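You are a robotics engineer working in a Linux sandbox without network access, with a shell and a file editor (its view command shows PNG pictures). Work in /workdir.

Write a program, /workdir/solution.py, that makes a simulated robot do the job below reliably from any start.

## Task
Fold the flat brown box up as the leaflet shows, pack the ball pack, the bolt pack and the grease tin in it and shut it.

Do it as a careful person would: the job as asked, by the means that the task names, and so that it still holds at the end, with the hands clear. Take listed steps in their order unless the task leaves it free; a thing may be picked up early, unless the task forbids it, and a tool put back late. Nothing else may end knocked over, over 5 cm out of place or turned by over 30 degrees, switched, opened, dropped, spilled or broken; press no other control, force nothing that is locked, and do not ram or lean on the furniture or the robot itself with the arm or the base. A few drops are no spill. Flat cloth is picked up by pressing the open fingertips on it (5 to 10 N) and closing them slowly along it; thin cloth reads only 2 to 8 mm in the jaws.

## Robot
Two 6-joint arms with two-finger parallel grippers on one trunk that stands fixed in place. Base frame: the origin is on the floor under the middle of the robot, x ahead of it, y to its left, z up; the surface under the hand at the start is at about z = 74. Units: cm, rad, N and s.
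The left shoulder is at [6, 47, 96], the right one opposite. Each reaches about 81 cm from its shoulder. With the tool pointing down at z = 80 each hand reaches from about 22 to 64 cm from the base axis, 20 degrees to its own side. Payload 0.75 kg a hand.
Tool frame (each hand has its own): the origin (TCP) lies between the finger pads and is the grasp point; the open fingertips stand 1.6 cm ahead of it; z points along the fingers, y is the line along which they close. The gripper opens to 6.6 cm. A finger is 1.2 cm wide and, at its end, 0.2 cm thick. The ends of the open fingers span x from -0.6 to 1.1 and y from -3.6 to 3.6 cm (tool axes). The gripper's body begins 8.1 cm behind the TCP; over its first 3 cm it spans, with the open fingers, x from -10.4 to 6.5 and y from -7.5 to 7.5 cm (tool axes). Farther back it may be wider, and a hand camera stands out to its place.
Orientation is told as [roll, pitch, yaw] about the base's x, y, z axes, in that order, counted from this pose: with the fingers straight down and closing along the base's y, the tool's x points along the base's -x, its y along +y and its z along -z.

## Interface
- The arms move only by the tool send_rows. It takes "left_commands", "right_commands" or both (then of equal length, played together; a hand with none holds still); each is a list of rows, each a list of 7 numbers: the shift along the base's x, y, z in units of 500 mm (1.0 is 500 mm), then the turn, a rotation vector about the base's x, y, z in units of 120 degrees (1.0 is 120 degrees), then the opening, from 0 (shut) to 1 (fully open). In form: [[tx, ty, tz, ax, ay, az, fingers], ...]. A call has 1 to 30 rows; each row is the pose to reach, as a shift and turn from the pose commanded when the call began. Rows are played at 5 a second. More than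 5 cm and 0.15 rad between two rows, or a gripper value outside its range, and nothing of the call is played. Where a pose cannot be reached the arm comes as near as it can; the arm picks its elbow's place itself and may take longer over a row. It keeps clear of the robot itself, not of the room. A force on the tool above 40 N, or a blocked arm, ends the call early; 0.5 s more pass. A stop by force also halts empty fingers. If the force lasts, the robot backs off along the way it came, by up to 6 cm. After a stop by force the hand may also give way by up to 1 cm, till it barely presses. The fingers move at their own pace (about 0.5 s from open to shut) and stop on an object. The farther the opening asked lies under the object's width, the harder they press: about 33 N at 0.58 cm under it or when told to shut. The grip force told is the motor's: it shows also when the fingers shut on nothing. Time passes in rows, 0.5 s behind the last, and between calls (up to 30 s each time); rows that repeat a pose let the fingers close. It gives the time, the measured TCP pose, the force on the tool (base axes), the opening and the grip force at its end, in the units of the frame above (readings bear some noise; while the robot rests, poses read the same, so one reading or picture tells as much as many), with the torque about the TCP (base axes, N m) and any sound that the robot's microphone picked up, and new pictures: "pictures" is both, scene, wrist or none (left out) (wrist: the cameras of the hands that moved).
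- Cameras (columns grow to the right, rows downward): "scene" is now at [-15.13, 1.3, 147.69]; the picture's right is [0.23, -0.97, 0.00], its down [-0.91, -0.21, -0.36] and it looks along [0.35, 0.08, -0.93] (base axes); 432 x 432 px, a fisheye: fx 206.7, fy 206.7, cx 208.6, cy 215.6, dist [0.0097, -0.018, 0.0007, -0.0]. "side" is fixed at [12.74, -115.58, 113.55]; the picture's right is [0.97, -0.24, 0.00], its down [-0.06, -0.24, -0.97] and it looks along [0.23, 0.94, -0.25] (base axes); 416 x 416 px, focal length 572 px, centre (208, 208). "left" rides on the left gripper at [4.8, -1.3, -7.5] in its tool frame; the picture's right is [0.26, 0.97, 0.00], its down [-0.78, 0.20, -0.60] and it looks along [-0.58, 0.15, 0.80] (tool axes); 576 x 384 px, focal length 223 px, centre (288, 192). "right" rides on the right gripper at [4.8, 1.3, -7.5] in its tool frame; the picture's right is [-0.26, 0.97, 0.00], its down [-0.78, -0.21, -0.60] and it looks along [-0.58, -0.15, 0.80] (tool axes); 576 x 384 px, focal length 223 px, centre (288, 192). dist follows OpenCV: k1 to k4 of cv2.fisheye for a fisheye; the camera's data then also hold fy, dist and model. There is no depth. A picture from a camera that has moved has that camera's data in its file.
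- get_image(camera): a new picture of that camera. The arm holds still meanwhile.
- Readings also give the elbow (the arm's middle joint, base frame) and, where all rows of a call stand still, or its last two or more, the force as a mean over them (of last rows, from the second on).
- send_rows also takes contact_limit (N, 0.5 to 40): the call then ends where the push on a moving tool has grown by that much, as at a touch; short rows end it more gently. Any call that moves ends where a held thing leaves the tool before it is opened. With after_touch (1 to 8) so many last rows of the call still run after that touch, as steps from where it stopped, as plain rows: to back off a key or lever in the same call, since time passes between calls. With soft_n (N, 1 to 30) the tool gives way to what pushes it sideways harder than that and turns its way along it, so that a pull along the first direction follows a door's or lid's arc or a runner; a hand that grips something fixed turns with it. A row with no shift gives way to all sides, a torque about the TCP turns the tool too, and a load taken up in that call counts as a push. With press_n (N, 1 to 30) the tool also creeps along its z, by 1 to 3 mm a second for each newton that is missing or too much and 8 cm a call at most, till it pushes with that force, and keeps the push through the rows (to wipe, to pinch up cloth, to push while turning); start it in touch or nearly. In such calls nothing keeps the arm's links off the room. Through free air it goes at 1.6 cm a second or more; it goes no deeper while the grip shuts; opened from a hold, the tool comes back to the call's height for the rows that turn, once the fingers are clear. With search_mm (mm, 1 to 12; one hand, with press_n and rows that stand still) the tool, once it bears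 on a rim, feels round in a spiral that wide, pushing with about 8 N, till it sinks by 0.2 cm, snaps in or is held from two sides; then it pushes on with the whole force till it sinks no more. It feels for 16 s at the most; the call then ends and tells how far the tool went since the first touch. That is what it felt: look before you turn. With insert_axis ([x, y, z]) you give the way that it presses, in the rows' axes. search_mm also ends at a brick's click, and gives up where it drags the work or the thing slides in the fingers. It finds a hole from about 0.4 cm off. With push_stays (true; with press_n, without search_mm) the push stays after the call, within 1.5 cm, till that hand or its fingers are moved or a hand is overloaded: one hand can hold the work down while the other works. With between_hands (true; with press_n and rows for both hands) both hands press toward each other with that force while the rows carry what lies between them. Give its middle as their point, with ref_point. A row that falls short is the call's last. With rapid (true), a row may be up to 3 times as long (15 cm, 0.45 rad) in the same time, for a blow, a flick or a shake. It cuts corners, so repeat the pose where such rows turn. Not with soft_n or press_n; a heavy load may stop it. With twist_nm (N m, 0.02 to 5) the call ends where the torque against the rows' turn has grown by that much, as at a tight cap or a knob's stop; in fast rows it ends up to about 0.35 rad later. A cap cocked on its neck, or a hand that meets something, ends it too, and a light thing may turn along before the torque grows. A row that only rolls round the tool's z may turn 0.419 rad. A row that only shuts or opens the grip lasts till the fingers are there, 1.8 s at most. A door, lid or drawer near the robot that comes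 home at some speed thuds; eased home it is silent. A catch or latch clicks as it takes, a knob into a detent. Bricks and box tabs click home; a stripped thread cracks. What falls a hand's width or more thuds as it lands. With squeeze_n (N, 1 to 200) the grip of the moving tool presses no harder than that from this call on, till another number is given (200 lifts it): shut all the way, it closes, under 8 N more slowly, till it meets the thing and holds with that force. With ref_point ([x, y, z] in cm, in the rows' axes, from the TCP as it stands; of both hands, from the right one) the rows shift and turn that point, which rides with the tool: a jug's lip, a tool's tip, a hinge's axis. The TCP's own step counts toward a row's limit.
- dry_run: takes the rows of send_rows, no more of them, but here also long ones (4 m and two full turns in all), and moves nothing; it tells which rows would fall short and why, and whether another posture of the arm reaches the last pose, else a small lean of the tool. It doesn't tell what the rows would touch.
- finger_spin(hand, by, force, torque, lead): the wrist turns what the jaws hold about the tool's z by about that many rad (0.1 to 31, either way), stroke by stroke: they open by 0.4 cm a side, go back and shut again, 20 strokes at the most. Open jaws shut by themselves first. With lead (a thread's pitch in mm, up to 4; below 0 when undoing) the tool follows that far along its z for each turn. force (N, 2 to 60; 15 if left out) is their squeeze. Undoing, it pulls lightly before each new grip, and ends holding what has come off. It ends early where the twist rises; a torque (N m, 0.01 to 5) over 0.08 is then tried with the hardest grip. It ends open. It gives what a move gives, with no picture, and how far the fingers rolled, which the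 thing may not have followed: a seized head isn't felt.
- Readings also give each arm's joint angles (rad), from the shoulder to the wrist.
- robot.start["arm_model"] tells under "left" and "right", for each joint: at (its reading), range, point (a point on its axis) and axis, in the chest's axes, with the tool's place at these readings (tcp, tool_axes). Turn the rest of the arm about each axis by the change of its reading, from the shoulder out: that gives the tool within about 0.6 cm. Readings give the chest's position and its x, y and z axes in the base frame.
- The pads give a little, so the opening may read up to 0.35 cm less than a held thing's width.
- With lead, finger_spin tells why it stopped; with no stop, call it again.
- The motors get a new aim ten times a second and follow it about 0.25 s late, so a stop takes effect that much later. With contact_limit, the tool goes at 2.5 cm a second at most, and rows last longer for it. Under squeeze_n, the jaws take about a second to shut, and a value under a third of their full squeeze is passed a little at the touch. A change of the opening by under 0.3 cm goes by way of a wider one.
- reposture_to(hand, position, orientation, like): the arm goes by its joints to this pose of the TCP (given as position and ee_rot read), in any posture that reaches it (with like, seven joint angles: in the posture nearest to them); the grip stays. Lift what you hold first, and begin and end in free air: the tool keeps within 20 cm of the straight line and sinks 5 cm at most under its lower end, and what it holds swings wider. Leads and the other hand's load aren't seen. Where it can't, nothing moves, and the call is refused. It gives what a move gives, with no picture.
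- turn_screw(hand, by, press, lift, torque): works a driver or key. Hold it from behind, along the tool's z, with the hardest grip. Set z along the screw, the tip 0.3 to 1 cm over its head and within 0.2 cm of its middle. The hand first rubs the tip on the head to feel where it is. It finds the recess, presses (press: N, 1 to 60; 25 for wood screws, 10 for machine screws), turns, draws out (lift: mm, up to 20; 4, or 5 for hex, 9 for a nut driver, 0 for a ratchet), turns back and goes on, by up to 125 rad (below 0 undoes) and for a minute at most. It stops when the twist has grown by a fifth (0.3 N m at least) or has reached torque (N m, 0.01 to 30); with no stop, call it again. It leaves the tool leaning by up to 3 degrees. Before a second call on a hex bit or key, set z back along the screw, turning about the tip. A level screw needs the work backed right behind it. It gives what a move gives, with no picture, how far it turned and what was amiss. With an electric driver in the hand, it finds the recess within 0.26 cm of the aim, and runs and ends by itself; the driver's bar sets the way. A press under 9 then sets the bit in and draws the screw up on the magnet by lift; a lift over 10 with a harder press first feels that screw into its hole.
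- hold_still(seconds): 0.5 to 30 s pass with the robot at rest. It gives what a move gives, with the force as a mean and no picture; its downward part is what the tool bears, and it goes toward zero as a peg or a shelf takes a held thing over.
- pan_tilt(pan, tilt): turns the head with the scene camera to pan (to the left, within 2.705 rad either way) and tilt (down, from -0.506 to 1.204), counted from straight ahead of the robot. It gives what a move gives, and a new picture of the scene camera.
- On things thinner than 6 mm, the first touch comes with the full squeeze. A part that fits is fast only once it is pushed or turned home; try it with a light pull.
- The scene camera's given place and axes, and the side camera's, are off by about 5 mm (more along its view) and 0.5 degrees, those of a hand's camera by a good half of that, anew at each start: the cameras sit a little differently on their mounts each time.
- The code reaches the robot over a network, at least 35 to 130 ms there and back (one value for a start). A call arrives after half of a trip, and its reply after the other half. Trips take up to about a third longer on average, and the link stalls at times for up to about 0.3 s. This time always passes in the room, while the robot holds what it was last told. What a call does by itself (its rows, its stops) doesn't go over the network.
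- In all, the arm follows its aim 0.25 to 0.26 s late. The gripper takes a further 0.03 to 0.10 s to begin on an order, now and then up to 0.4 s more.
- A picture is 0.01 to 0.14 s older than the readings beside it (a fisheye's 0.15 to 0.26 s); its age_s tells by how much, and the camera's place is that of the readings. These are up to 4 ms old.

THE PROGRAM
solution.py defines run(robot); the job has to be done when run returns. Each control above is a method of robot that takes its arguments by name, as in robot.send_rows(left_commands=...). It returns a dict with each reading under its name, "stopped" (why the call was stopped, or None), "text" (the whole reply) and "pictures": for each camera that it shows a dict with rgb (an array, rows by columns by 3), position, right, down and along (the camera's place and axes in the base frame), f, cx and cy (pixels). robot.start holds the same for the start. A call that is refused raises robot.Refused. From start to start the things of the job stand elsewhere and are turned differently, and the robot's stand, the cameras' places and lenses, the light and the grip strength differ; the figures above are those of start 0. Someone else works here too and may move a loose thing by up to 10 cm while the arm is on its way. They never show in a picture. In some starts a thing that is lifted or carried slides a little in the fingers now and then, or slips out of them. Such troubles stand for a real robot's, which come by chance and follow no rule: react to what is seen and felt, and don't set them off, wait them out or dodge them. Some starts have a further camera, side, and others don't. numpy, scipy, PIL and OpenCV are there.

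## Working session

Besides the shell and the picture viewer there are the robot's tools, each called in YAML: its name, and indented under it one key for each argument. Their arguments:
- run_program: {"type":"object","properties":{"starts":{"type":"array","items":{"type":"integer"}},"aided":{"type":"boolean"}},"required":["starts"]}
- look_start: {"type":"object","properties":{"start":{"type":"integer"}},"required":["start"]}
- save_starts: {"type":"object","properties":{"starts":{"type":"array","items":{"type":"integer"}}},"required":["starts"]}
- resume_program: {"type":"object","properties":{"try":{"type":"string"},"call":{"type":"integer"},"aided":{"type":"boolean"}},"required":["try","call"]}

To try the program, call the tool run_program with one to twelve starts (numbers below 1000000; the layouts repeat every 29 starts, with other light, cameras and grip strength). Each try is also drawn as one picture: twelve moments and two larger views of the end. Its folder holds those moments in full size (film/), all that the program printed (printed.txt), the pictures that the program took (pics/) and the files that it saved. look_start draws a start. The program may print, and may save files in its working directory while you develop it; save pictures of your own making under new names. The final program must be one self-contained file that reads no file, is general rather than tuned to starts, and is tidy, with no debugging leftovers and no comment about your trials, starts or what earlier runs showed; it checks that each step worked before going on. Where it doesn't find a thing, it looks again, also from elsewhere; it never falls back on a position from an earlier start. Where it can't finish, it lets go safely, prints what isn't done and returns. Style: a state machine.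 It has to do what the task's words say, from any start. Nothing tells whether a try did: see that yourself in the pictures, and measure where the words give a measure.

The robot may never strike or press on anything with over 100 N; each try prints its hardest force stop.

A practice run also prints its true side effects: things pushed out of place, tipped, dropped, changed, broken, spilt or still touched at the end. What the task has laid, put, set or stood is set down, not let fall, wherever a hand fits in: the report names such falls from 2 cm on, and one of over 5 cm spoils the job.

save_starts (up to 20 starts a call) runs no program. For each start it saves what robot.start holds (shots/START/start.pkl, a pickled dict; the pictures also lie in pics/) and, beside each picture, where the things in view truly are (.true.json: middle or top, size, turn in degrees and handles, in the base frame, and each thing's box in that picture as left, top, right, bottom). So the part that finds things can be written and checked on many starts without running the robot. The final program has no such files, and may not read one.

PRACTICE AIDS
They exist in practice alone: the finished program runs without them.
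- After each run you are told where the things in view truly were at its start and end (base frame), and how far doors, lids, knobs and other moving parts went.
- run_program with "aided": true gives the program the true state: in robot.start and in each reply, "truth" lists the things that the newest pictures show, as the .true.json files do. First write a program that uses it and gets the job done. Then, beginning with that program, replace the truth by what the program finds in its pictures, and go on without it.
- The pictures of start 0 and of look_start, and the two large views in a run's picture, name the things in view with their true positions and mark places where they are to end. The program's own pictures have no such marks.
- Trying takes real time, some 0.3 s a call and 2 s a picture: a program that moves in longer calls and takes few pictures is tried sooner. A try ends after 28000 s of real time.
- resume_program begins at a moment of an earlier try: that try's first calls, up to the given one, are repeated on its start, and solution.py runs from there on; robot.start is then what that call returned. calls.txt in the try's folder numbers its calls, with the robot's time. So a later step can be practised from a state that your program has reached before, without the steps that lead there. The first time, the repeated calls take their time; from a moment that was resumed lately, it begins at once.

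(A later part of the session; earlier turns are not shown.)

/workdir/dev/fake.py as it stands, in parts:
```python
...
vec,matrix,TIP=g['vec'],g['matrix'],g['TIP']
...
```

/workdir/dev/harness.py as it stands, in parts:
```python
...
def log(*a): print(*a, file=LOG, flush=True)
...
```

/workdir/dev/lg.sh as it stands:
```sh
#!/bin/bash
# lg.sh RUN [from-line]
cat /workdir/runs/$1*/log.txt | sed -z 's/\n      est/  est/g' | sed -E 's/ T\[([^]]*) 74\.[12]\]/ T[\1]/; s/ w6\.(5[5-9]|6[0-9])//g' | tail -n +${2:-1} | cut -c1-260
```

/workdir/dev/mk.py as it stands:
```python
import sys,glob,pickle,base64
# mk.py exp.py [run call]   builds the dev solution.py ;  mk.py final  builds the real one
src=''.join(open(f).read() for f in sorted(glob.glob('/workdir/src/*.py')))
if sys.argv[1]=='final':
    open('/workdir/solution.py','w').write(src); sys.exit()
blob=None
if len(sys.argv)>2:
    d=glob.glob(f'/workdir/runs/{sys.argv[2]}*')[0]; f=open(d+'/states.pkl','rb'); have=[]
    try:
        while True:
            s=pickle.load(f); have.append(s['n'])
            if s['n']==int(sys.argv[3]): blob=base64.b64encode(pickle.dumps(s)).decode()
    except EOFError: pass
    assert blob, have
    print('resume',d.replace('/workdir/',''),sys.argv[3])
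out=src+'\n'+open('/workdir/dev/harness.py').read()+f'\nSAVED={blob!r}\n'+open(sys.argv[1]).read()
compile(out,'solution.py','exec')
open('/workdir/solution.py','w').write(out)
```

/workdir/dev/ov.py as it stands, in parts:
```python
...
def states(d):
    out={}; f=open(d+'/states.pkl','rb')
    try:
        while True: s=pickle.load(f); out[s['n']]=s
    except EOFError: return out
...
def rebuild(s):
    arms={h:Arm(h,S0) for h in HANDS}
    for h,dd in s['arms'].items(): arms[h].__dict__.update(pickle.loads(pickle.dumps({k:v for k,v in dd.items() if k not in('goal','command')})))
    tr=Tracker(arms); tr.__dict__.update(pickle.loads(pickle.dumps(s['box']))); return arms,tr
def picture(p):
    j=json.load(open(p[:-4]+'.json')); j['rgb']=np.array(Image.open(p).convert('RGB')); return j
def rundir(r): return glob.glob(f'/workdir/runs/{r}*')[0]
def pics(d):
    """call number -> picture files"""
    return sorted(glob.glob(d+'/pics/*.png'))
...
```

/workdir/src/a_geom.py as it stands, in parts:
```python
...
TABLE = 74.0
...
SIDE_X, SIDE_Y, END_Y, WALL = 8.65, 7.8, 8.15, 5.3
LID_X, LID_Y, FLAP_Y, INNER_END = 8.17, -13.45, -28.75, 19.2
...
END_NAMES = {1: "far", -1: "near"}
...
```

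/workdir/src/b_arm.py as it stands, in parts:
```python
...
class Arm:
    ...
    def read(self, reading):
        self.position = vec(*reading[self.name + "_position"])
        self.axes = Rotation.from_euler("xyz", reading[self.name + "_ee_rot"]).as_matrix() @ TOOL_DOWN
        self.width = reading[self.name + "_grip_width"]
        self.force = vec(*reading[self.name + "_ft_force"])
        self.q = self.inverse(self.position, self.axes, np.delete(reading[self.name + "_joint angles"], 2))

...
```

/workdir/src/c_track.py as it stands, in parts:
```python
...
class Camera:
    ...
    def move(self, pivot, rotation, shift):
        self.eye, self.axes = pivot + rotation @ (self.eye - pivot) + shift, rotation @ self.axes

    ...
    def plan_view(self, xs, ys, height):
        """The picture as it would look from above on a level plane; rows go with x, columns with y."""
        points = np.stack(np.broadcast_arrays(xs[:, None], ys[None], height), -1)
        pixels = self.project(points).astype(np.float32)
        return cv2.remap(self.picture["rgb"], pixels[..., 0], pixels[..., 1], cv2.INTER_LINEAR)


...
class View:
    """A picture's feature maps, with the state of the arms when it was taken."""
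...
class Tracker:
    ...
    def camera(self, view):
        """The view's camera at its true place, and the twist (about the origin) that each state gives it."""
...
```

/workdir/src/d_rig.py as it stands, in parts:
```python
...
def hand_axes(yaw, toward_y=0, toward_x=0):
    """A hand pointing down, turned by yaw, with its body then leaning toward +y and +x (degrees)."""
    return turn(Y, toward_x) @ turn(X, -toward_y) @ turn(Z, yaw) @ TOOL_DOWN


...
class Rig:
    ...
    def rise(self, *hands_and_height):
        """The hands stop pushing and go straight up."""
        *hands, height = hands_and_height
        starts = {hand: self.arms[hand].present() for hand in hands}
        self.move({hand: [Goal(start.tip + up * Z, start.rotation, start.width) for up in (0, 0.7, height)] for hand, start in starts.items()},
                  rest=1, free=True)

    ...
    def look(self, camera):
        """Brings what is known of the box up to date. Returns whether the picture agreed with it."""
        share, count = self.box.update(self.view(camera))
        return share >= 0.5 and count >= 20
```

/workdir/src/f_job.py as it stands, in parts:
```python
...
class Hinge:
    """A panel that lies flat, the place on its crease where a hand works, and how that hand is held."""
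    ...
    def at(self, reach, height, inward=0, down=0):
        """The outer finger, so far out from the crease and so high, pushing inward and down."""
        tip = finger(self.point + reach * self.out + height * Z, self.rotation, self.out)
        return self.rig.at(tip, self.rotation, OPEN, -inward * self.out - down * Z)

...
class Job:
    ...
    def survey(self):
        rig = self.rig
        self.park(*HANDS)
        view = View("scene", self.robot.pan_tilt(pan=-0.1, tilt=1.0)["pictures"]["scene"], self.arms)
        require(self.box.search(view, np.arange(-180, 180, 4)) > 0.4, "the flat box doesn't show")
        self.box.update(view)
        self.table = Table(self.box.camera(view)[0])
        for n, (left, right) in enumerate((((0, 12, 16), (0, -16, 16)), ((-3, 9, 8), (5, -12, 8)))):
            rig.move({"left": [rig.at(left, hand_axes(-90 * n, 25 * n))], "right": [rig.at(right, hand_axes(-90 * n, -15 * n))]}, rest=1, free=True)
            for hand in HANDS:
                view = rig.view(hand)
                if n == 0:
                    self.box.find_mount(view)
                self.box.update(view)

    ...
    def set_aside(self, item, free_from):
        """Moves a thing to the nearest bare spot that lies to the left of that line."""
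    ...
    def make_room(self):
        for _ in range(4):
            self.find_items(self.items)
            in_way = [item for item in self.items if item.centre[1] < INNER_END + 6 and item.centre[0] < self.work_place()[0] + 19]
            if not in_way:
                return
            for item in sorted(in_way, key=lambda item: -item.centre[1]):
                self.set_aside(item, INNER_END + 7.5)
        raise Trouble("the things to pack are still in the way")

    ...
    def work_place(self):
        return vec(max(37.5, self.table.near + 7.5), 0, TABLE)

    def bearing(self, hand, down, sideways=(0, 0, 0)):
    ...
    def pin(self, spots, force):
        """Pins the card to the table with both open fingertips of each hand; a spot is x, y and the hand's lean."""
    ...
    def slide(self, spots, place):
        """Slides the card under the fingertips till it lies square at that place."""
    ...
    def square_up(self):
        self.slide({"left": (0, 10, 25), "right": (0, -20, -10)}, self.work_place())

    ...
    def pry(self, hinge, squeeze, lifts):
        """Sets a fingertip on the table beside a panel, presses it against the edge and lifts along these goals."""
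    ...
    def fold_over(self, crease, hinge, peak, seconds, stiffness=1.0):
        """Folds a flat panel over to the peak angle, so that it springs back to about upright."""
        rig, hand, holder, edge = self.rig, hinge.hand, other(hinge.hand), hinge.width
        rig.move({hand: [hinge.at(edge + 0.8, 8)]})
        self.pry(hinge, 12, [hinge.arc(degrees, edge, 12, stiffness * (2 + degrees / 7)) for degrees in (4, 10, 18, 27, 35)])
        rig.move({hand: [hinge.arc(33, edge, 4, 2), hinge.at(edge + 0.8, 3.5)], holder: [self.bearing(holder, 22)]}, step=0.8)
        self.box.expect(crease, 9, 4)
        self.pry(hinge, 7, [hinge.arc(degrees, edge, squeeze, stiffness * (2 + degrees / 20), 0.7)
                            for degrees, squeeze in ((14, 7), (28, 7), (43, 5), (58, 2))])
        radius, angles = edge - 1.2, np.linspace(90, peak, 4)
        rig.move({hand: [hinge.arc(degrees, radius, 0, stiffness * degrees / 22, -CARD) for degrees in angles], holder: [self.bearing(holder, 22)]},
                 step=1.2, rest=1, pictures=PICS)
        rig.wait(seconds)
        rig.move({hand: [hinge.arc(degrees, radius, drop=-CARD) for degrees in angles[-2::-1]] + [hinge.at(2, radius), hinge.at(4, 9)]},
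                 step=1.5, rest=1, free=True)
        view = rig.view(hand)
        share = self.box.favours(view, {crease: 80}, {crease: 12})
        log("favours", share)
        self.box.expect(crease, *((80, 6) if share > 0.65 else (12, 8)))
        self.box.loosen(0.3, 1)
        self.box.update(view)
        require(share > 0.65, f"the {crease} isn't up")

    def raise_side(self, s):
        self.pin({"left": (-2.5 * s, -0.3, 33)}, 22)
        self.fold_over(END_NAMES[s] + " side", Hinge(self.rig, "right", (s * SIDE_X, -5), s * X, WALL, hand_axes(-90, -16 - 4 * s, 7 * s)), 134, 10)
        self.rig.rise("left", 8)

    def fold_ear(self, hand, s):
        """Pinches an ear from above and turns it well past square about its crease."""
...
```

```bash
cd /workdir; python3 - <<'E'
s=open('src/f_job.py').read()
s=s.replace('''        return vec(max(37.5, self.table.near + 7.5), 0, TABLE)
''','''        """Where the near side's edge lies either well on the table or well over its edge."""
        return vec(41.5 if 24.2 < self.table.near < 26.4 else 39.7, -5, TABLE)
''')
s=s.replace('''        self.pin({"left": (-2.5 * s, -0.3, 33)}, 22)
        self.fold_over(END_NAMES[s] + " side", Hinge(self.rig, "right", (s * SIDE_X, -5), s * X, WALL, hand_axes(-90, -16 - 4 * s, 7 * s)), 134, 10)
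''','''        hinge = Hinge(self.rig, "right", (s * SIDE_X, -5.5), s * X, WALL, hand_axes(-90, -16 - 4 * s, 7 * s))
        self.rig.move({"right": [self.rig.at((4 * s, -14, 9), hinge.rotation), hinge.at(WALL + 0.8, 8)]})
        self.pin({"left": (-2.5 * s, 0.2, 33)}, 22)
        self.fold_over(END_NAMES[s] + " side", hinge, 134, 10)
''')
s=s.replace('''        rig.move({hand: [hinge.at(edge + 0.8, 8)]})
        self.pry(hinge, 12''','''        self.pry(hinge, 12''')
s=s.replace("item.centre[1] < INNER_END + 6 and","item.centre[1] < INNER_END + 6.5 and").replace("self.set_aside(item, INNER_END + 7.5)","self.set_aside(item, INNER_END + 8)")
open('src/f_job.py','w').write(s)
E
cat > dev/e12.py <<'E'
def experiment(j):
    g=j.rig
    j.survey(); log('table',j.table.near,j.table.left); log('== room'); j.make_room(); log('== square'); j.square_up()
    for s in (1,-1):
        log('== side',s); j.raise_side(s)
    log('== ears')
    j.pin({'left':(0,16,25)},12)
    for s in (-1,1): j.fold_ear('right',s)
    g.rise('left',8); g.move({'right':[g.at((0,-20,10),hand_axes(-90,-10))]})
    j.slide({"left": (0, 10, 25), "right": (0, -20, -10)},vec(37.5,1,TABLE))
    j.pin({'right':(0,-16,-10)},12)
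    for s in (1,-1): j.fold_ear('left',s)
    g.look('left'); g.look('scene')
E
python3 dev/mk.py dev/e12.py;python3 dev/fake.py 2; python3 dev/fake.py 19
```

```text
== room
== square
== side 1
WARN 57 gap=1.8
== side -1
WARN 73 gap=1.7
WARN 75 gap=2.1
== ears
WARN 91 right reach=58.9
END 136 t=255 est[37.5 1.0] 0.0 FS=80 NS=80 FFE=78 NFE=78 FBE=78 NBE=78
WARN 3 left reach=60.5 left joints=[ 57.  71.  17.  -0. 115.  49.]
WARN 6 left reach=60.1 left joints=[ 58.  66.  27.  -1. 108.  43.]
== room
== square
== side 1
WARN 49 gap=1.8
== side -1
WARN 60 right q5=23
WARN 64 right q5=23
WARN 65 gap=1.7
WARN 67 gap=2.1
== ears
END 128 t=246 est[37.5 1.0] -0.0 FS=80 NS=80 FFE=78 NFE=78 FBE=78 NBE=78
```

```bash
cd /workdir; python3 - <<'E'
s=open('src/f_job.py').read()
s=s.replace("(((0, 12, 16), (0, -16, 16)), ((-3, 9, 8), (5, -12, 8)))","(((-2, 17, 16), (0, -16, 16)), ((-3, 11, 8), (5, -12, 8)))")
s=s.replace("hand_axes(-90 * n, 25 * n))]","hand_axes(-90 * n, 10 + 15 * n))]")
open('src/f_job.py','w').write(s)
E
python3 dev/mk.py dev/e12.py; python3 dev/fake.py 19 | head -3; python3 dev/fake.py 7 | head -8
```

```text
== room
== square
== side 1
== room
== square
== side 1
WARN 49 gap=1.8
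== side -1
WARN 60 right q5=23
WARN 64 right q5=23
WARN 65 gap=1.7
```

run_program:
  starts: [2,10]
  aided: true

```text
start 2: the program ran to its end; ended at 253 s after 135 calls; force stops 0; side effects: kit box lid is still touched; picture: runs/021_start2/film.png
truly, at the start (base frame, cm): flat brown box middle [40.1, -5.7, 74.1], turned -174.0 degrees; ball pack middle [46.1, 25.2, 75.0], turned -84.0 degrees; flat brown box inside top [40.1, -5.9, 74.3], turned -174.0 degrees; bolt pack middle [58.5, 23.0, 75.0], turned -61.0 degrees; grease tin middle [33.4, 19.5, 75.0], turned -3.0 degrees; flat brown box right side middle [28.9, -6.8, 74.1], turned to -0.0 degrees (shut 90.0, open 0.0); flat brown box right front ear middle [27.8, 3.9, 74.1], turned to -0.0 degrees (shut 90.0, open 0.0); flat brown box right back ear middle [29.9, -17.5, 74.1], turned to 0.0 degrees (shut 90.0, open 0.0); flat brown box front wall middle [39.1, 5.1, 74.1], turned to -0.0 degrees (shut 90.0, open 0.0); flat brown box back wall middle [41.2, -16.5, 74.1], turned to -0.0 degrees (shut 90.0, open 0.0); flat brown box wall top middle [38.8, 8.1, 74.1], turned to -0.0 degrees (shut 90.0, open 0.0); flat brown box inner wall middle [38.5, 11.0, 74.1], turned to -0.0 degrees (shut 90.0, open 0.0); flat brown box right lid wing middle [32.1, -28.1, 74.1], turned to 0.0 degrees (shut 90.0, open 0.0); flat brown box left side middle [51.4, -4.6, 74.1], turned to -0.0 degrees (shut 90.0, open 0.0); flat brown box lid middle [42.2, -26.7, 74.1], turned to 0.0 degrees (shut 90.0, open 0.0); flat brown box left front ear middle [50.3, 6.1, 74.1], turned to -0.0 degrees (shut 90.0, open 0.0)
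truly, at the end (base frame, cm): flat brown box middle [38.1, 0.1, 74.2], turned 180.0 degrees; ball pack middle [51.5, 28.3, 75.0], turned -90.0 degrees; flat brown box inside top [38.1, -0.1, 74.3], turned 180.0 degrees; bolt pack middle [48.9, 36.6, 75.0], turned -89.0 degrees; grease tin middle [33.2, 27.1, 75.0], turned -4.0 degrees; flat brown box lid middle [38.1, -21.1, 74.1], turned to 0.5 degrees (shut 90.0, open 0.0); flat brown box back wall middle [38.1, -10.8, 74.2], turned to -0.6 degrees (shut 90.0, open 0.0); flat brown box right front ear middle [31.9, 8.4, 77.2], turned to 79.2 degrees (shut 90.0, open 0.0); flat brown box right back ear middle [31.9, -8.3, 77.3], turned to 80.1 degrees (shut 90.0, open 0.0); flat brown box left back ear middle [44.4, -8.3, 77.3], turned to 79.2 degrees (shut 90.0, open 0.0); flat brown box right lid wing middle [27.9, -21.4, 74.2], turned to 0.2 degrees (shut 90.0, open 0.0); flat brown box left lid wing middle [48.3, -21.4, 74.2], turned to 0.1 degrees (shut 90.0, open 0.0); flat brown box right side middle [29.0, 0.1, 76.8], turned to 80.5 degrees (shut 90.0, open 0.0); flat brown box front wall middle [38.1, 10.9, 74.2], turned to 0.1 degrees (shut 90.0, open 0.0); flat brown box wall top middle [38.1, 13.9, 74.2], turned to 0.3 degrees (shut 90.0, open 0.0); flat brown box lid flap middle [38.1, -30.9, 74.2], turned to 0.2 degrees (shut 90.0, open 0.0)
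truly, parts that move: flat brown box right side turns from 90 (shut) to 0 (open) degrees: -0 at the start, -0 to 135.4 on the way, 80.5 at the end; flat brown box right front ear turns from 90 (shut) to 0 (open) degrees: -0 at the start, -2 to 144.1 on the way, 79.2 at the end; flat brown box right back ear turns from 90 (shut) to 0 (open) degrees: 0 at the start, -2 to 144.9 on the way, 80.1 at the end; flat brown box front wall turns from 90 (shut) to 0 (open) degrees: -0 at the start, -1.4 to 0.1 on the way, 0.1 at the end; flat brown box back wall turns from 90 (shut) to 0 (open) degrees: -0 at the start, -2 to 0.2 on the way, -0.6 at the end; flat brown box wall top turns from 90 (shut) to 0 (open) degrees: -0 at the start, -0.2 to 1.7 on the way, 0.3 at the end; flat brown box inner wall turns from 90 (shut) to 0 (open) degrees: -0 at the start, -0 to 2 on the way, 0.3 at the end; flat brown box right lid wing turns from 90 (shut) to 0 (open) degrees: 0 at the start, 0 to 0.2 on the way, 0.2 at the end

start 10: the program ran to its end; ended at 147 s after 82 calls; force stops 0; side effects: kit box is still touched; picture: runs/021_start10/film.png
truly, at the start (base frame, cm): flat brown box middle [37.2, -9.1, 74.1], turned -178.0 degrees; ball pack middle [41.8, 13.8, 75.0], turned -167.0 degrees; flat brown box inside top [37.2, -9.2, 74.3], turned -178.0 degrees; bolt pack middle [51.6, 19.8, 75.0], turned 133.0 degrees; grease tin middle [34.9, 24.9, 75.0], turned 126.0 degrees; flat brown box right side middle [25.9, -9.4, 74.1], turned to -0.0 degrees (shut 90.0, open 0.0); flat brown box right front ear middle [25.7, 1.4, 74.1], turned to -0.0 degrees (shut 90.0, open 0.0); flat brown box front wall middle [36.9, 1.7, 74.1], turned to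 -0.0 degrees (shut 90.0, open 0.0); flat brown box wall top middle [36.9, 4.7, 74.1], turned to -0.0 degrees (shut 90.0, open 0.0); flat brown box inner wall middle [36.8, 7.7, 74.1], turned to -0.0 degrees (shut 90.0, open 0.0); flat brown box right back ear middle [26.2, -20.1, 74.1], turned to 0.0 degrees (shut 90.0, open 0.0); flat brown box back wall middle [37.5, -19.9, 74.1], turned to -0.0 degrees (shut 90.0, open 0.0); flat brown box left side middle [48.6, -8.8, 74.1], turned to -0.0 degrees (shut 90.0, open 0.0); flat brown box left front ear middle [48.2, 2.0, 74.1], turned to -0.0 degrees (shut 90.0, open 0.0); masking tape middle [72.0, 24.0, 75.2], turned -90.0 degrees; flat brown box left back ear middle [48.8, -19.5, 74.1], turned to 0.0 degrees (shut 90.0, open 0.0)
truly, at the end (base frame, cm): flat brown box middle [39.5, -5.7, 74.1], turned -180.0 degrees; ball pack middle [47.2, 27.3, 75.0], turned 89.0 degrees; flat brown box inside top [39.5, -5.9, 74.3], turned -180.0 degrees; bolt pack middle [54.0, 26.9, 75.0], turned 88.0 degrees; grease tin middle [40.4, 28.4, 75.0], turned 125.0 degrees; flat brown box left side middle [48.6, -5.7, 76.8], turned to 80.3 degrees (shut 90.0, open 0.0); flat brown box front wall middle [39.5, 5.1, 74.2], turned to 0.1 degrees (shut 90.0, open 0.0); flat brown box left front ear middle [48.7, 5.0, 76.8], turned to -1.1 degrees (shut 90.0, open 0.0); flat brown box right back ear middle [28.2, -16.5, 74.2], turned to 0.1 degrees (shut 90.0, open 0.0); flat brown box back wall middle [39.5, -16.5, 74.2], turned to 0.2 degrees (shut 90.0, open 0.0); flat brown box right side middle [28.2, -5.7, 74.2], turned to 1.3 degrees (shut 90.0, open 0.0); flat brown box wall top middle [39.5, 8.1, 74.2], turned to 0.1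 degrees (shut 90.0, open 0.0); flat brown box left back ear middle [48.7, -16.5, 76.7], turned to -1.1 degrees (shut 90.0, open 0.0); flat brown box inner wall middle [39.5, 11.0, 74.2], turned to -0.0 degrees (shut 90.0, open 0.0); flat brown box right front ear middle [28.2, 5.0, 74.2], turned to 0.0 degrees (shut 90.0, open 0.0); flat brown box right lid wing middle [29.3, -27.2, 74.2], turned to 0.1 degrees (shut 90.0, open 0.0)
truly, parts that move: flat brown box right side turns from 90 (shut) to 0 (open) degrees: -0 at the start, -0 to 1.4 on the way, 1.3 at the end; flat brown box right front ear turns from 90 (shut) to 0 (open) degrees: -0 at the start, -0 to -0 on the way, 0 at the end; flat brown box front wall turns from 90 (shut) to 0 (open) degrees: -0 at the start, -0 to 0.1 on the way, 0.1 at the end; flat brown box wall top turns from 90 (shut) to 0 (open) degrees: -0 at the start, -0 to 0.1 on the way, 0.1 at the end; flat brown box inner wall turns from 90 (shut) to 0 (open) degrees: -0 at the start, -0 to -0 on the way, -0 at the end; flat brown box right back ear turns from 90 (shut) to 0 (open) degrees: 0 at the start, 0 to 0.1 on the way, 0.1 at the end; flat brown box back wall turns from 90 (shut) to 0 (open) degrees: -0 at the start, -0 to 0.2 on the way, 0.2 at the end; flat brown box left side turns from 90 (shut) to 0 (open) degrees: -0 at the start, -0 to 135.9 on the way, 80.3 at the end
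```

```bash
cd /workdir; ls runs | tail -3; dev/lg.sh 021_start2
```

```text
020_start2
021_start10
021_start2
1 t=3 |l [-4.01 29.92 21.89] d[-0.01 -0.08 -0.11] e0.4 F[5 -2 1] |r [-4.20 -37.92 21.80] d[-0.20 0.08 -0.20] e0.4 F[5 2 -1]
2 see scene 0.98/309 est[40.2 -5.4] 5.2 T[40.1 -5.7] 6
3 t=8 |l [-2.07 17.16 15.93] d[-0.07 0.16 -0.07] e0.3 F[-4 5 0] |r [0.02 -16.10 15.94] d[0.02 -0.10 -0.06] e0.6 F[-5 -3 -0]
4 see left 0.97/67 est[40.2 -5.2] 5.5 T[40.1 -5.7] 6
5 see right 1.00/85 est[40.1 -5.4] 5.4 T[40.1 -5.7] 6
6 t=12 |l [-2.95 11.10 7.93] d[0.05 0.10 -0.07] e0.2 F[-4 3 0] |r [5.01 -11.91 8.14] d[0.01 0.09 0.14] e0.2 F[1 2 3]
7 see left 0.96/179 est[40.0 -5.2] 5.3 T[40.1 -5.7] 6
8 see right 1.00/99 est[40.0 -5.3] 5.4 T[40.1 -5.7] 6
table 25.60000000000001 44.39999999999999
== room
9 t=15 |l [5.07 32.93 21.05] d[-0.01 -0.05 0.05] e0.3 F[0 -1 -3] w0.01
10 item ball pack [46.1 25.5] -86.0 [46.1 25.2 75.0] -84.0
10 item bolt pack [58.4 23.2] -62.0 [58.5 23.0 75.0] -61.0
10 item grease tin [33.4 19.8] 0.0 [33.4 19.5 75.0] -3.0
11 t=18 |l [8.98 30.05 4.54] d[0.00 -0.06 0.04] e0.3 F[1 0 2]
12 item ball pack [46.0 25.5] -86.0 [46.1 25.2 75.0] -84.0
13 t=20 |l [8.72 29.98 0.60] d[-0.15 -0.13 -0.00] e0.4 F[1 -1 2]
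14 t=21 |l [8.72 30.02 0.56] d[-0.16 -0.09 -0.04] e0.5 F[-2 1 3] w3.73
15 t=24 |l [14.59 32.46 4.02] d[-0.09 -0.02 -0.08] e0.5 F[-7 2 0] w3.73
16 t=25 |l [14.59 32.54 0.56] d[-0.09 0.06 -0.04] e0.3 F[2 -1 8] w3.73
17 t=27 |l [14.31 32.69 0.19] d[-0.36 0.21 -0.41] e1.0 F[-2 1 2] w5.10
18 t=28 |l [14.81 32.49 6.05] d[0.14 0.01 -0.05] e0.6 F[-0 -0 -3] w5.10
19 t=31 |l [20.97 26.65 4.60] d[-0.04 -0.06 0.10] e0.4 F[1 -1 3]
20 item bolt pack [58.4 23.1] -62.0 [58.5 23.0 75.0] -61.0
21 t=32 |l [20.99 26.66 0.50] d[-0.01 0.05 -0.10] e0.3 F[1 0 2]
22 t=34 |l [20.87 26.66 0.35] d[-0.13 0.04 -0.25] e0.5 F[1 -1 6] w3.27
23 t=37 |l [13.08 40.94 4.03] d[0.01 -0.13 -0.07] e0.3 F[6 -3 -3] w3.27
24 t=39 |l [12.80 41.21 0.49] d[-0.26 0.14 -0.11] e0.2 F[0 -1 2] w3.27
25 t=40 |l [12.78 41.22 0.44] d[-0.29 0.15 -0.16] e0.2 F[2 -0 2] w4.68
26 t=42 |l [13.10 41.20 6.21] d[0.03 0.14 0.11] e0.3 F[-1 0 -3] w4.68
27 t=44 |l [-4.38 25.80 4.47] d[-0.12 0.18 -0.03] e0.4 F[0 0 1]
28 item grease tin [33.4 19.8] 0.0 [33.4 19.5 75.0] -3.0
29 t=46 |l [-4.25 25.51 0.64] d[-0.00 -0.11 0.04] e0.3 F[0 -1 2]
30 t=48 |l [-4.31 25.57 0.60] d[-0.06 -0.05 -0.00] e0.4 F[0 0 6] w5.16
31 t=50 |l [-3.67 32.97 4.00] d[0.09 -0.04 -0.10] e0.2 F[3 -3 -3] w5.16
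32 t=52 |l [-3.72 33.07 0.88] d[0.04 0.06 0.28] e0.2 F[-0 1 15] w5.16
33 t=53 |l [-3.87 33.20 0.52] d[-0.11 0.19 -0.08] e0.3 F[1 -0 1]
34 t=55 |l [-3.68 33.03 6.10] d[0.08 0.02 0.00] e0.4 F[0 0 -3]
35 t=56 |l [4.96 32.93 20.95] d[-0.12 -0.05 -0.05] e0.2 F[-6 3 -2] w0.01
36 item ball pack [51.5 28.5] -90.0 [51.5 28.3 75.0] -90.0
36 item bolt pack [48.8 36.7] -90.0 [48.9 36.6 75.0] -89.0
36 item grease tin [33.2 27.3] 0.0 [33.2 27.1 75.0] -4.0
== square
37 t=60 |l [0.05 10.12 2.05] d[0.05 0.12 0.05] e0.4 F[1 0 2] |r [0.10 -20.03 1.86] d[0.10 -0.03 -0.01] e0.6 F[1 1 2]
38 see left 0.83/123 est[40.0 -5.3] 5.5 T[40.1 -5.7] 6
39 see right 0.97/64 est[40.0 -5.4] 5.6 T[40.1 -5.7] 6
40 t=62 |l [0.11 10.14 0.46] d[0.11 0.14 -0.04] e0.2 F[-1 2 8] |r [-0.07 -20.09 0.37] d[-0.07 -0.09 -0.00] e0.4 F[-5 -1 9]
41 t=64 |l [2.09 10.04 0.44] d[-0.34 -0.08 -0.06] e1.2 F[-9 5 10] |r [-0.44 -19.97 0.37] d[-0.06 -0.22 0.00] e0.3 F[4 -2 6]
42 t=66 |l [0.11 9.89 8.44] d[0.18 -0.05 -0.06] e0.6 F[-0 0 -3] |r [0.06 -20.06 8.32] d[0.01 0.00 -0.05] e0.4 F[-0 -1 -2]
43 see left 0.98/157 est[41.1 -5.2] 1.5 T[41.2 -5.6] 2
44 see right 1.00/89 est[41.1 -5.2] 1.5 T[41.2 -5.6] 2
45 see scene 0.97/242 est[41.1 -5.1] 1.4 T[41.2 -5.6] 2
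== side 1
46 t=69 |r [11.42 -5.56 8.54] d[-0.06 -0.06 -0.04] e0.3 F[-8 -5 0]
47 t=71 |l [-2.73 0.23 2.04] d[-0.23 0.03 -0.03] e0.5 F[0 -0 2]
48 see left 0.96/98 est[41.1 -5.1] 1.3 T[41.2 -5.6] 2
49 t=73 |l [-2.30 0.19 0.53] d[0.20 -0.01 -0.03] e0.6 F[1 -6 19]
50 t=75 |r [11.33 -5.54 1.87] d[0.06 -0.04 0.09] e0.4 F[2 0 2]
51 see right 0.85/58 est[41.0 -5.1] 1.9 T[41.2 -5.6] 2
52 t=79 |r [9.81 -5.79 3.22] d[0.06 -0.17 -0.40] e0.8 F[18 0 -1] |l [-2.35 0.24 0.54] d[0.07 0.05 -0.02] e1.2 F[-6 -0 24]  est[41.0 -5.1] 1.9 T[41.1 -5.6] 1 FS=-0/29
53 t=81 |r [11.44 -5.61 3.98] d[-0.03 -0.11 -0.10] e0.4 F[-10 -5 2] |l [-2.35 0.26 0.53] d[0.07 0.07 -0.03] e1.1 F[1 -1 24]
54 t=82 |r [11.32 -5.59 1.69] d[0.05 -0.09 -0.09] e0.1 F[2 -0 1]
55 see right 0.84/56 est[40.9 -5.1] 1.2 T[41.1 -5.6] 1 FS=9/9
56 t=87 |r [8.42 -5.52 4.24] d[0.01 -0.16 -0.13] e0.7 F[12 3 -4] |l [-2.20 0.27 0.54] d[0.06 0.08 -0.02] e0.9 F[-6 0 22]  est[40.9 -5.1] 1.2 T[41.1 -5.6] 1 FS=9/56
57 t=89 |r [2.38 -5.48 3.80] d[-0.14 0.02 -0.01] e0.5 F[9 3 1] |l [-2.20 0.28 0.55] d[0.06 0.08 -0.02] e1.0 F[-2 0 22]  est[40.9 -5.1] 1.2 T[41.1 -5.6] 1 FS=9/136 FFE=-0/-2 FBE=-0/-2
59 t=102 |r [9.42 -5.49 9.85] d[0.04 0.01 0.27] e0.6 F[-7 -4 0]
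favours 0.9583333333333334
60 see right 0.98/133 est[41.1 -5.0] 0.2 T[41.1 -5.6] 0 FS=80/81
61 t=104 |l [-2.31 -0.02 8.63] d[0.11 -0.02 0.07] e0.4 F[1 -0 -5]
== side -1
62 t=107 |r [-11.61 -5.54 8.48] d[-0.13 -0.04 -0.03] e0.1 F[-2 -3 0]
63 t=108 |l [2.47 0.48 1.94] d[-0.03 0.28 -0.12] e0.4 F[-1 2 3]
64 see left 0.94/77 est[41.0 -5.0] 0.2 T[41.1 -5.6] 0 FS=81/81
65 t=110 |l [2.65 0.22 0.53] d[0.15 0.02 -0.03] e1.4 F[-2 2 22]
66 t=112 |r [-11.35 -5.60 1.71] d[-0.08 -0.10 0.00] e0.4 F[-3 -3 2]
67 see right 0.73/74 est[40.9 -5.4] -0.1 T[41.1 -5.6] 0 FS=80/81
68 t=116 |r [-9.39 -5.61 3.11] d[0.19 -0.43 -0.44] e1.8 F[-16 -5 -2] |l [3.04 0.70 0.54] d[0.44 0.18 -0.02] e1.5 F[5 4 22] w6.46  est[40.9 -5.4] -0.1 T[41.5 -5.5] 2 FS=80/81 NS=-0/28
69 t=118 |r [-11.34 -5.45 4.05] d[0.13 0.05 0.04] e0.6 F[3 4 -4] |l [3.09 0.69 0.56] d[0.49 0.17 -0.01] e1.6 F[-3 3 22]
70 t=119 |r [-11.27 -5.42 1.78] d[0.00 0.08 0.07] e0.3 F[-3 -2 2]
71 see right 0.80/80 est[41.3 -5.4] 1.4 T[41.5 -5.5] 2 FS=81/81 NS=8/7
72 t=124 |r [-8.45 -5.51 4.10] d[0.22 -0.27 -0.20] e0.7 F[-7 -3 -2] |l [2.77 0.62 0.55] d[0.52 0.16 -0.01] e1.7 F[5 0 25] w6.50  est[41.3 -5.4] 1.4 T[41.5 -5.5] 2 FS=81/81 NS=8/51
73 t=126 |r [-2.39 -5.54 3.70] d[0.14 -0.04 -0.04] e0.4 F[-6 -1 4] |l [2.79 0.62 0.56] d[0.53 0.15 -0.01] e1.7 F[-2 1 22]  est[41.3 -5.4] 1.4 T[41.5 -5.5] 2 FS=81/81 NS=8/134
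75 t=140 |r [-9.32 -5.57 9.40] d[0.06 -0.07 -0.11] e0.3 F[3 4 -2]
favours 0.9704433497536946
76 see right 0.97/93 est[41.3 -5.3] 2.1 T[41.5 -5.5] 3 FS=81/81 NS=82/80
77 t=142 |l [2.56 0.18 8.58] d[0.32 -0.14 0.02] e0.2 F[0 1 -3]
== ears
78 t=144 |l [-0.11 16.05 2.14] d[-0.11 0.05 0.14] e0.2 F[0 -2 2]
79 see left 0.74/154 est[41.3 -5.3] 2.5 T[41.5 -5.6] 3 FS=80/81 NS=82/80
80 t=146 |l [0.01 16.03 0.51] d[0.01 0.03 0.01] e0.8 F[1 1 12]
81 t=147 |r [-9.51 -11.36 6.67] d[0.08 0.04 0.10] e0.3 F[0 1 2] w3.99
82 see right 0.95/81 est[41.3 -5.3] 2.4 T[41.5 -5.6] 3 FS=80/81 NS=82/80
83 t=149 |r [-9.28 -11.42 3.52] d[-0.14 -0.02 0.01] e0.2 F[1 1 2] w3.99
84 t=150 |r [-9.10 -11.45 3.50] d[0.19 -0.03 -0.02] e0.5 F[1 0 6] w0.17
86 t=158 |r [-6.79 -5.06 3.62] d[0.04 -0.21 -0.05] e0.5 F[-4 -7 4] w0.17  est[41.3 -5.3] 2.4 T[41.5 -5.6] 3 FS=80/81 NS=82/87 NBE=-0/145
88 t=164 |r [-5.62 -8.45 3.99] d[0.01 -0.03 -0.02] e0.2 F[4 5 -1] w0.16
89 t=166 |r [-5.52 -8.55 3.98] d[0.11 -0.12 -0.03] e0.4 F[3 3 -2] w2.45
90 t=167 |r [-6.37 -8.25 9.50] d[0.07 0.17 -0.05] e0.3 F[1 1 -4] w2.45  est[41.3 -5.3] 2.4 T[41.5 -5.6] 3 FS=80/81 NS=82/80 NBE=-0/80
91 t=171 |r [10.09 -11.32 7.61] d[0.31 0.08 1.07] e1.0 F[5 3 -0] w4.06
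92 see right 1.00/54 est[41.4 -5.3] 2.6 T[41.5 -5.6] 3 FS=80/81 NS=82/80 NBE=78/80
93 t=173 |r [8.81 -11.47 2.35] d[-0.43 -0.07 -1.14] e1.3 F[-4 -1 2] w4.06
94 t=174 |r [8.78 -11.60 2.17] d[-0.04 -0.14 -0.18] e0.3 F[-1 -3 4] w0.19
96 t=182 |r [6.41 -4.77 3.34] d[-0.41 0.08 -0.33] e1.7 F[-6 -5 2] w0.20  est[41.4 -5.3] 2.6 T[41.4 -5.6 74.8] 2 tilt2 FS=80/83 NS=82/80 FBE=-0/141 NBE=78/80
98 t=188 |r [5.33 -8.35 3.41] d[-0.43 0.07 -0.70] e1.0 F[-7 -3 -1] w0.17
99 t=189 |r [5.66 -8.61 3.57] d[-0.09 -0.18 -0.54] e0.9 F[-8 -4 0] w2.48
100 t=190 |r [6.70 -8.68 9.12] d[-0.02 -0.25 -0.50] e0.7 F[1 -1 -3] w2.48  est[41.4 -5.3] 2.6 T[41.5 -5.6] 3 FS=80/79 NS=82/80 FBE=-0/79 NBE=78/80
101 t=192 |l [0.00 15.97 8.40] d[0.07 0.00 -0.10] e0.4 F[1 1 -2]
102 t=196 |r [-0.15 -19.80 9.92] d[-0.15 0.20 -0.08] e0.5 F[6 3 -3]
103 t=197 |l [-0.21 9.97 1.96] d[-0.21 -0.03 -0.04] e0.4 F[-1 1 2] |r [-0.12 -19.85 2.09] d[-0.12 0.15 0.22] e0.4 F[1 0 3]
104 see left 0.78/64 est[41.4 -5.3] 2.4 T[41.5 -5.6] 3 FS=80/79 NS=82/80 FBE=78/79 NBE=78/80
105 see right 1.00/61 est[41.4 -5.3] 2.7 T[41.5 -5.6] 3 FS=80/79 NS=82/80 FBE=78/79 NBE=78/80
106 t=200 |l [0.01 9.97 0.49] d[0.01 -0.03 -0.01] e0.2 F[-1 1 10] |r [0.10 -19.91 0.36] d[0.10 0.09 -0.01] e0.4 F[-0 1 8]
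107 t=202 |l [-3.09 16.63 0.48] d[0.09 0.16 -0.02] e0.6 F[5 -6 6] |r [-4.51 -13.86 0.38] d[0.03 -0.36 0.01] e0.5 F[5 -3 8]
108 t=204 |l [0.19 10.01 8.51] d[0.23 0.04 0.01] e0.5 F[-1 -0 -4] |r [0.05 -20.09 8.11] d[0.06 -0.06 -0.26] e0.3 F[1 0 -4]
109 see left 0.95/124 est[37.8 0.5] 0.3 T[38.0 0.1] 0 FS=80/79 NS=81/80 FBE=77/79 NBE=78/80
110 see right 1.00/77 est[37.9 0.4] 0.4 T[38.0 0.1] 0 FS=80/79 NS=81/80 FBE=77/79 NBE=78/80
111 see scene 0.97/284 est[37.9 0.4] 0.2 T[38.0 0.1] 0 FS=81/79 NS=81/80 FBE=81/79 NBE=78/80
112 t=207 |r [-0.03 -15.99 2.00] d[-0.03 0.01 0.13] e0.2 F[1 0 2]
113 see right 0.99/77 est[37.9 0.4] 0.2 T[38.0 0.1] 0 FS=81/79 NS=81/80 FBE=81/79 NBE=78/80
114 t=208 |r [-0.11 -16.09 0.37] d[-0.11 -0.09 0.00] e0.4 F[0 -0 12]
115 t=210 |l [9.68 11.41 6.60] d[0.01 0.01 0.04] e0.5 F[2 -1 1] w3.99
116 see left 0.98/64 est[38.2 0.3] 0.4 T[38.0 0.1] 0 FS=81/79 NS=81/80 FBE=81/79 NBE=78/80
117 t=212 |l [9.26 11.50 3.52] d[0.06 0.10 0.02] e0.3 F[1 -1 3] w3.99
118 t=213 |l [9.12 11.62 3.41] d[-0.13 0.12 -0.11] e0.6 F[-4 4 4] w0.18
119 t=220 |l [6.52 4.42 3.63] d[-0.31 -0.43 -0.04] e0.8 F[-7 8 2] w0.18  est[38.2 0.3] 0.4 T[38.1 0.1] 0 FS=81/86 NS=81/80 FFE=-0/144 FBE=81/79 NBE=78/80
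121 t=226 |l [5.43 8.28 4.05] d[-0.27 -0.14 -0.01] e0.4 F[5 -5 -1] w0.18
122 t=228 |l [5.39 8.41 4.13] d[-0.30 -0.01 0.06] e0.6 F[-2 2 -2] w2.52
123 t=229 |l [6.52 8.24 9.68] d[-0.07 -0.19 0.08] e0.2 F[-0 1 -2] w2.52  est[38.2 0.3] 0.4 T[38.1 0.1] 0 FS=81/80 NS=81/80 FFE=-0/81 FBE=81/79 NBE=78/80
124 t=233 |l [-9.64 11.55 6.54] d[0.00 0.15 -0.03] e0.4 F[-0 -1 2] w4.08
125 see left 0.97/31 est[38.1 0.4] 0.2 T[38.1 0.1] 0 FS=81/80 NS=81/80 FFE=78/81 FBE=81/79 NBE=78/80
126 t=235 |l [-9.26 11.47 3.42] d[-0.09 0.07 -0.08] e0.3 F[-2 2 1] w4.08
127 t=236 |l [-9.21 11.46 3.40] d[0.05 -0.00 -0.02] e0.3 F[-1 1 4] w0.19
129 t=243 |l [-6.69 4.60 3.75] d[0.14 -0.26 0.08] e0.9 F[-1 1 -0] w0.19  est[38.1 0.4] 0.2 T[38.1 0.1 74.3] 0 FS=81/80 NS=81/85 FFE=78/81 NFE=-0/144 FBE=81/79 NBE=78/80
131 t=250 |l [-5.44 8.36 4.10] d[0.22 -0.06 0.06] e0.4 F[4 -5 -3] w0.19
132 t=251 |l [-5.49 8.37 4.10] d[0.17 -0.05 0.06] e0.5 F[3 -5 -3] w2.49
133 t=252 |l [-6.39 8.52 9.52] d[0.13 0.10 -0.06] e0.6 F[-0 1 -3] w2.49  est[38.1 0.4] 0.2 T[38.1 0.1] 0 FS=81/80 NS=81/80 FFE=78/81 NFE=-0/79 FBE=81/79 NBE=78/80
134 see left 0.83/49 est[38.1 0.4] -0.1 T[38.1 0.1] 0 FS=81/80 NS=81/80 FFE=78/81 NFE=78/79 FBE=81/79 NBE=78/80
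135 see scene 0.97/226 est[38.1 0.4] -0.2 T[38.1 0.1] 0 FS=81/80 NS=81/80 FFE=78/81 NFE=78/79 FBE=81/79 NBE=78/80
END 135 t=252 est[38.1 0.4] -0.2 T[38.1 0.1] 0 FS=81/80 NS=81/80 FFE=78/81 NFE=78/79 FBE=81/79 NBE=78/80
```

```bash
cd /workdir; dev/lg.sh 021_start10 | grep -v "^[0-9]* t=.*w[2-5]\.[0-9][0-9]$" | awk '/== side -1/{p=1} p||/item|table|==|!/' | cut -c1-210; sed -n 89,94p runs/021_start2/calls.txt | cut -c1-400
```

```text
table 24.000000000000007 33.19999999999999
== room
10 item ball pack [41.2 13.2] -74.0 [41.8 13.8 75.0] 13.0
10 item bolt pack [51.4 20.1] -46.0 [51.6 19.8 75.0] -47.0
10 item grease tin [34.7 25.0] 0.0 [34.9 24.9 75.0] -54.0
12 item grease tin [34.5 25.0] 0.0 [34.9 24.9 75.0] -54.0
20 item bolt pack [55.2 22.3] -38.0 [56.3 22.8 75.0] -40.0
22 item bolt pack [58.6 24.5] -38.0 [59.2 24.7 75.0] -40.0
24 item bolt pack [58.7 24.6] -38.0 [59.2 24.7 75.0] -40.0
32 item ball pack [41.4 13.9] 14.0 [41.8 13.8 75.0] 13.0
34 item ball pack [41.3 13.7] 14.0 [41.8 13.8 75.0] 13.0
42 item ball pack [46.9 27.4] -90.0 [47.2 27.3 75.0] 89.0
42 item bolt pack [53.6 27.1] -90.0 [54.0 26.9 75.0] 88.0
42 item grease tin [40.1 28.5] 0.0 [40.4 28.4 75.0] -55.0
== square
== side 1
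== side -1
68 t=115 |r [-11.57 -5.56 8.43] d[-0.09 -0.06 -0.08] e0.3 F[-2 -5 1]
69 t=117 |l [2.64 0.45 1.82] d[0.14 0.25 -0.24] e0.2 F[1 0 1]
70 see left 0.89/85 est[39.2 -5.2] -0.5 T[39.4 -5.8] 0 FS=81/80
71 t=118 |l [2.53 0.14 0.55] d[0.03 -0.06 -0.01] e1.1 F[3 -4 22]
72 t=120 |r [-11.29 -5.48 1.75] d[-0.01 0.02 0.04] e0.2 F[-1 -2 3]
73 see right 0.78/65 est[39.2 -5.4] -0.9 T[39.4 -5.8] 0 FS=80/80
74 t=124 |r [-6.53 -6.10 4.13] d[3.11 -0.81 0.58] e2.8 F[-1 -0 -4] |l [2.51 0.42 0.58] d[-0.02 -0.04 0.01] e1.3 F[2 3 24] w6.43  est[39.2 -5.4] -0.9 T[39.5 -5.7] 0 FS=80/80
75 t=126 |r [-11.39 -5.63 4.01] d[0.08 -0.13 0.00] e0.3 F[3 4 -3] |l [2.60 0.42 0.56] d[0.07 -0.05 0.00] e1.4 F[1 -1 22]
76 t=127 |r [-11.35 -5.67 1.67] d[-0.08 -0.17 -0.04] e0.4 F[-3 -1 2]
77 see right 0.80/73 est[39.3 -5.4] -0.8 T[39.5 -5.7] 0 FS=80/80 NS=7/1
78 t=132 |r [-7.01 -5.68 4.68] d[1.32 -0.17 0.38] e1.5 F[-0 0 -2] |l [2.42 0.39 0.58] d[0.03 -0.03 0.02] e1.5 F[5 -3 23] w6.48  est[39.3 -5.4] -0.8 T[39.5 -5.7] 0 FS=80/80 NS=7/1
79 t=134 |r [-1.62 -6.17 3.64] d[0.91 -0.67 -0.10] e0.9 F[-5 -3 2] |l [2.45 0.40 0.57] d[0.06 -0.02 0.01] e1.5 F[-3 1 21]  est[39.3 -5.4] -0.8 T[39.5 -5.7] 0 FS=80/80 NS=7/1
81 t=147 |r [-9.33 -5.42 9.56] d[0.04 0.08 0.05] e0.3 F[3 4 -2]
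favours 0.10628019323671498
82 see right 0.96/106 est[39.3 -5.4] -0.3 T[39.5 -5.7] 0 FS=80/80 NS=5/1
Traceback (most recent call last):
  File "solution.py", line 1117, in run
    try: experiment(j)
         ~~~~~~~~~~^^^
  File "solution.py", line 1133, in experiment
    log('== side',s); j.raise_side(s)
                      ~~~~~~~~~~~~^^^
  File "solution.py", line 987, in raise_side
    self.fold_over(END_NAMES[s] + " side", hinge, 134, 10)
    ~~~~~~~~~~~~~~^^^^^^^^^^^^^^^^^^^^^^^^^^^^^^^^^^^^^^^^
  File "solution.py", line 981, in fold_over
    require(share > 0.65, f"the {crease} isn't up")
    ~~~~~~~^^^^^^^^^^^^^^^^^^^^^^^^^^^^^^^^^^^^^^^^
  File "solution.py", line 776, in require
    raise Trouble(otherwise)
<run_path>.Trouble: the near side isn't up

END 82 t=147 est[39.3 -5.4] -0.3 T[39.5 -5.7] 0 FS=80/80 NS=5/1
89 165.5 s send_rows
90 166.7 s send_rows
91 170.8 s send_rows
92 170.9 s get_image
93 172.8 s send_rows
94 174.0 s send_rows
```

```bash
cd /workdir; ls runs/021_start10/pics/*.png | tail -14 | xargs -n1 basename | tr '\n' ' '; python3 - <<'E'
import sys; sys.argv=['x']; exec(open('/workdir/dev/ov.py').read().split("if __name__")[0])
d=rundir('021_start10'); ST=states(d); P=[p for p in pics(d) if p.endswith('right.png')]
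print([p[-13:-4] for p in P])
p=[p for p in pics(d) if p.endswith('scene.png')][1]; pic=picture(p); arms,tr=rebuild(ST[8]); C=tr.camera(View('scene',pic,arms))[0]
xs=np.arange(70,14,-0.125); ys=np.arange(52,-44,-0.125)
im=Image.fromarray(C.plan_view(xs,ys,74.0)); D=ImageDraw.Draw(im)
for x in (20,24,28): D.line([0,(70-x)*8,60,(70-x)*8],fill=(255,255,0)); D.text((62,(70-x)*8-5),str(x),fill=(255,255,0))
im.save('v/o.png')
E
```

```text
075_right.png 077_left.png 077_right.png 081_right.png 086_left.png 089_right.png 090_left.png 090_right.png 094_right.png 095_left.png 095_right.png 097_left.png 097_right.png 101_right.png ['000_right', '005_right', '009_right', '055_right', '061_right', '069_right', '070_right', '074_right', '075_right', '077_right', '081_right', '089_right', '090_right', '094_right', '095_right', '097_right', '101_right']
```

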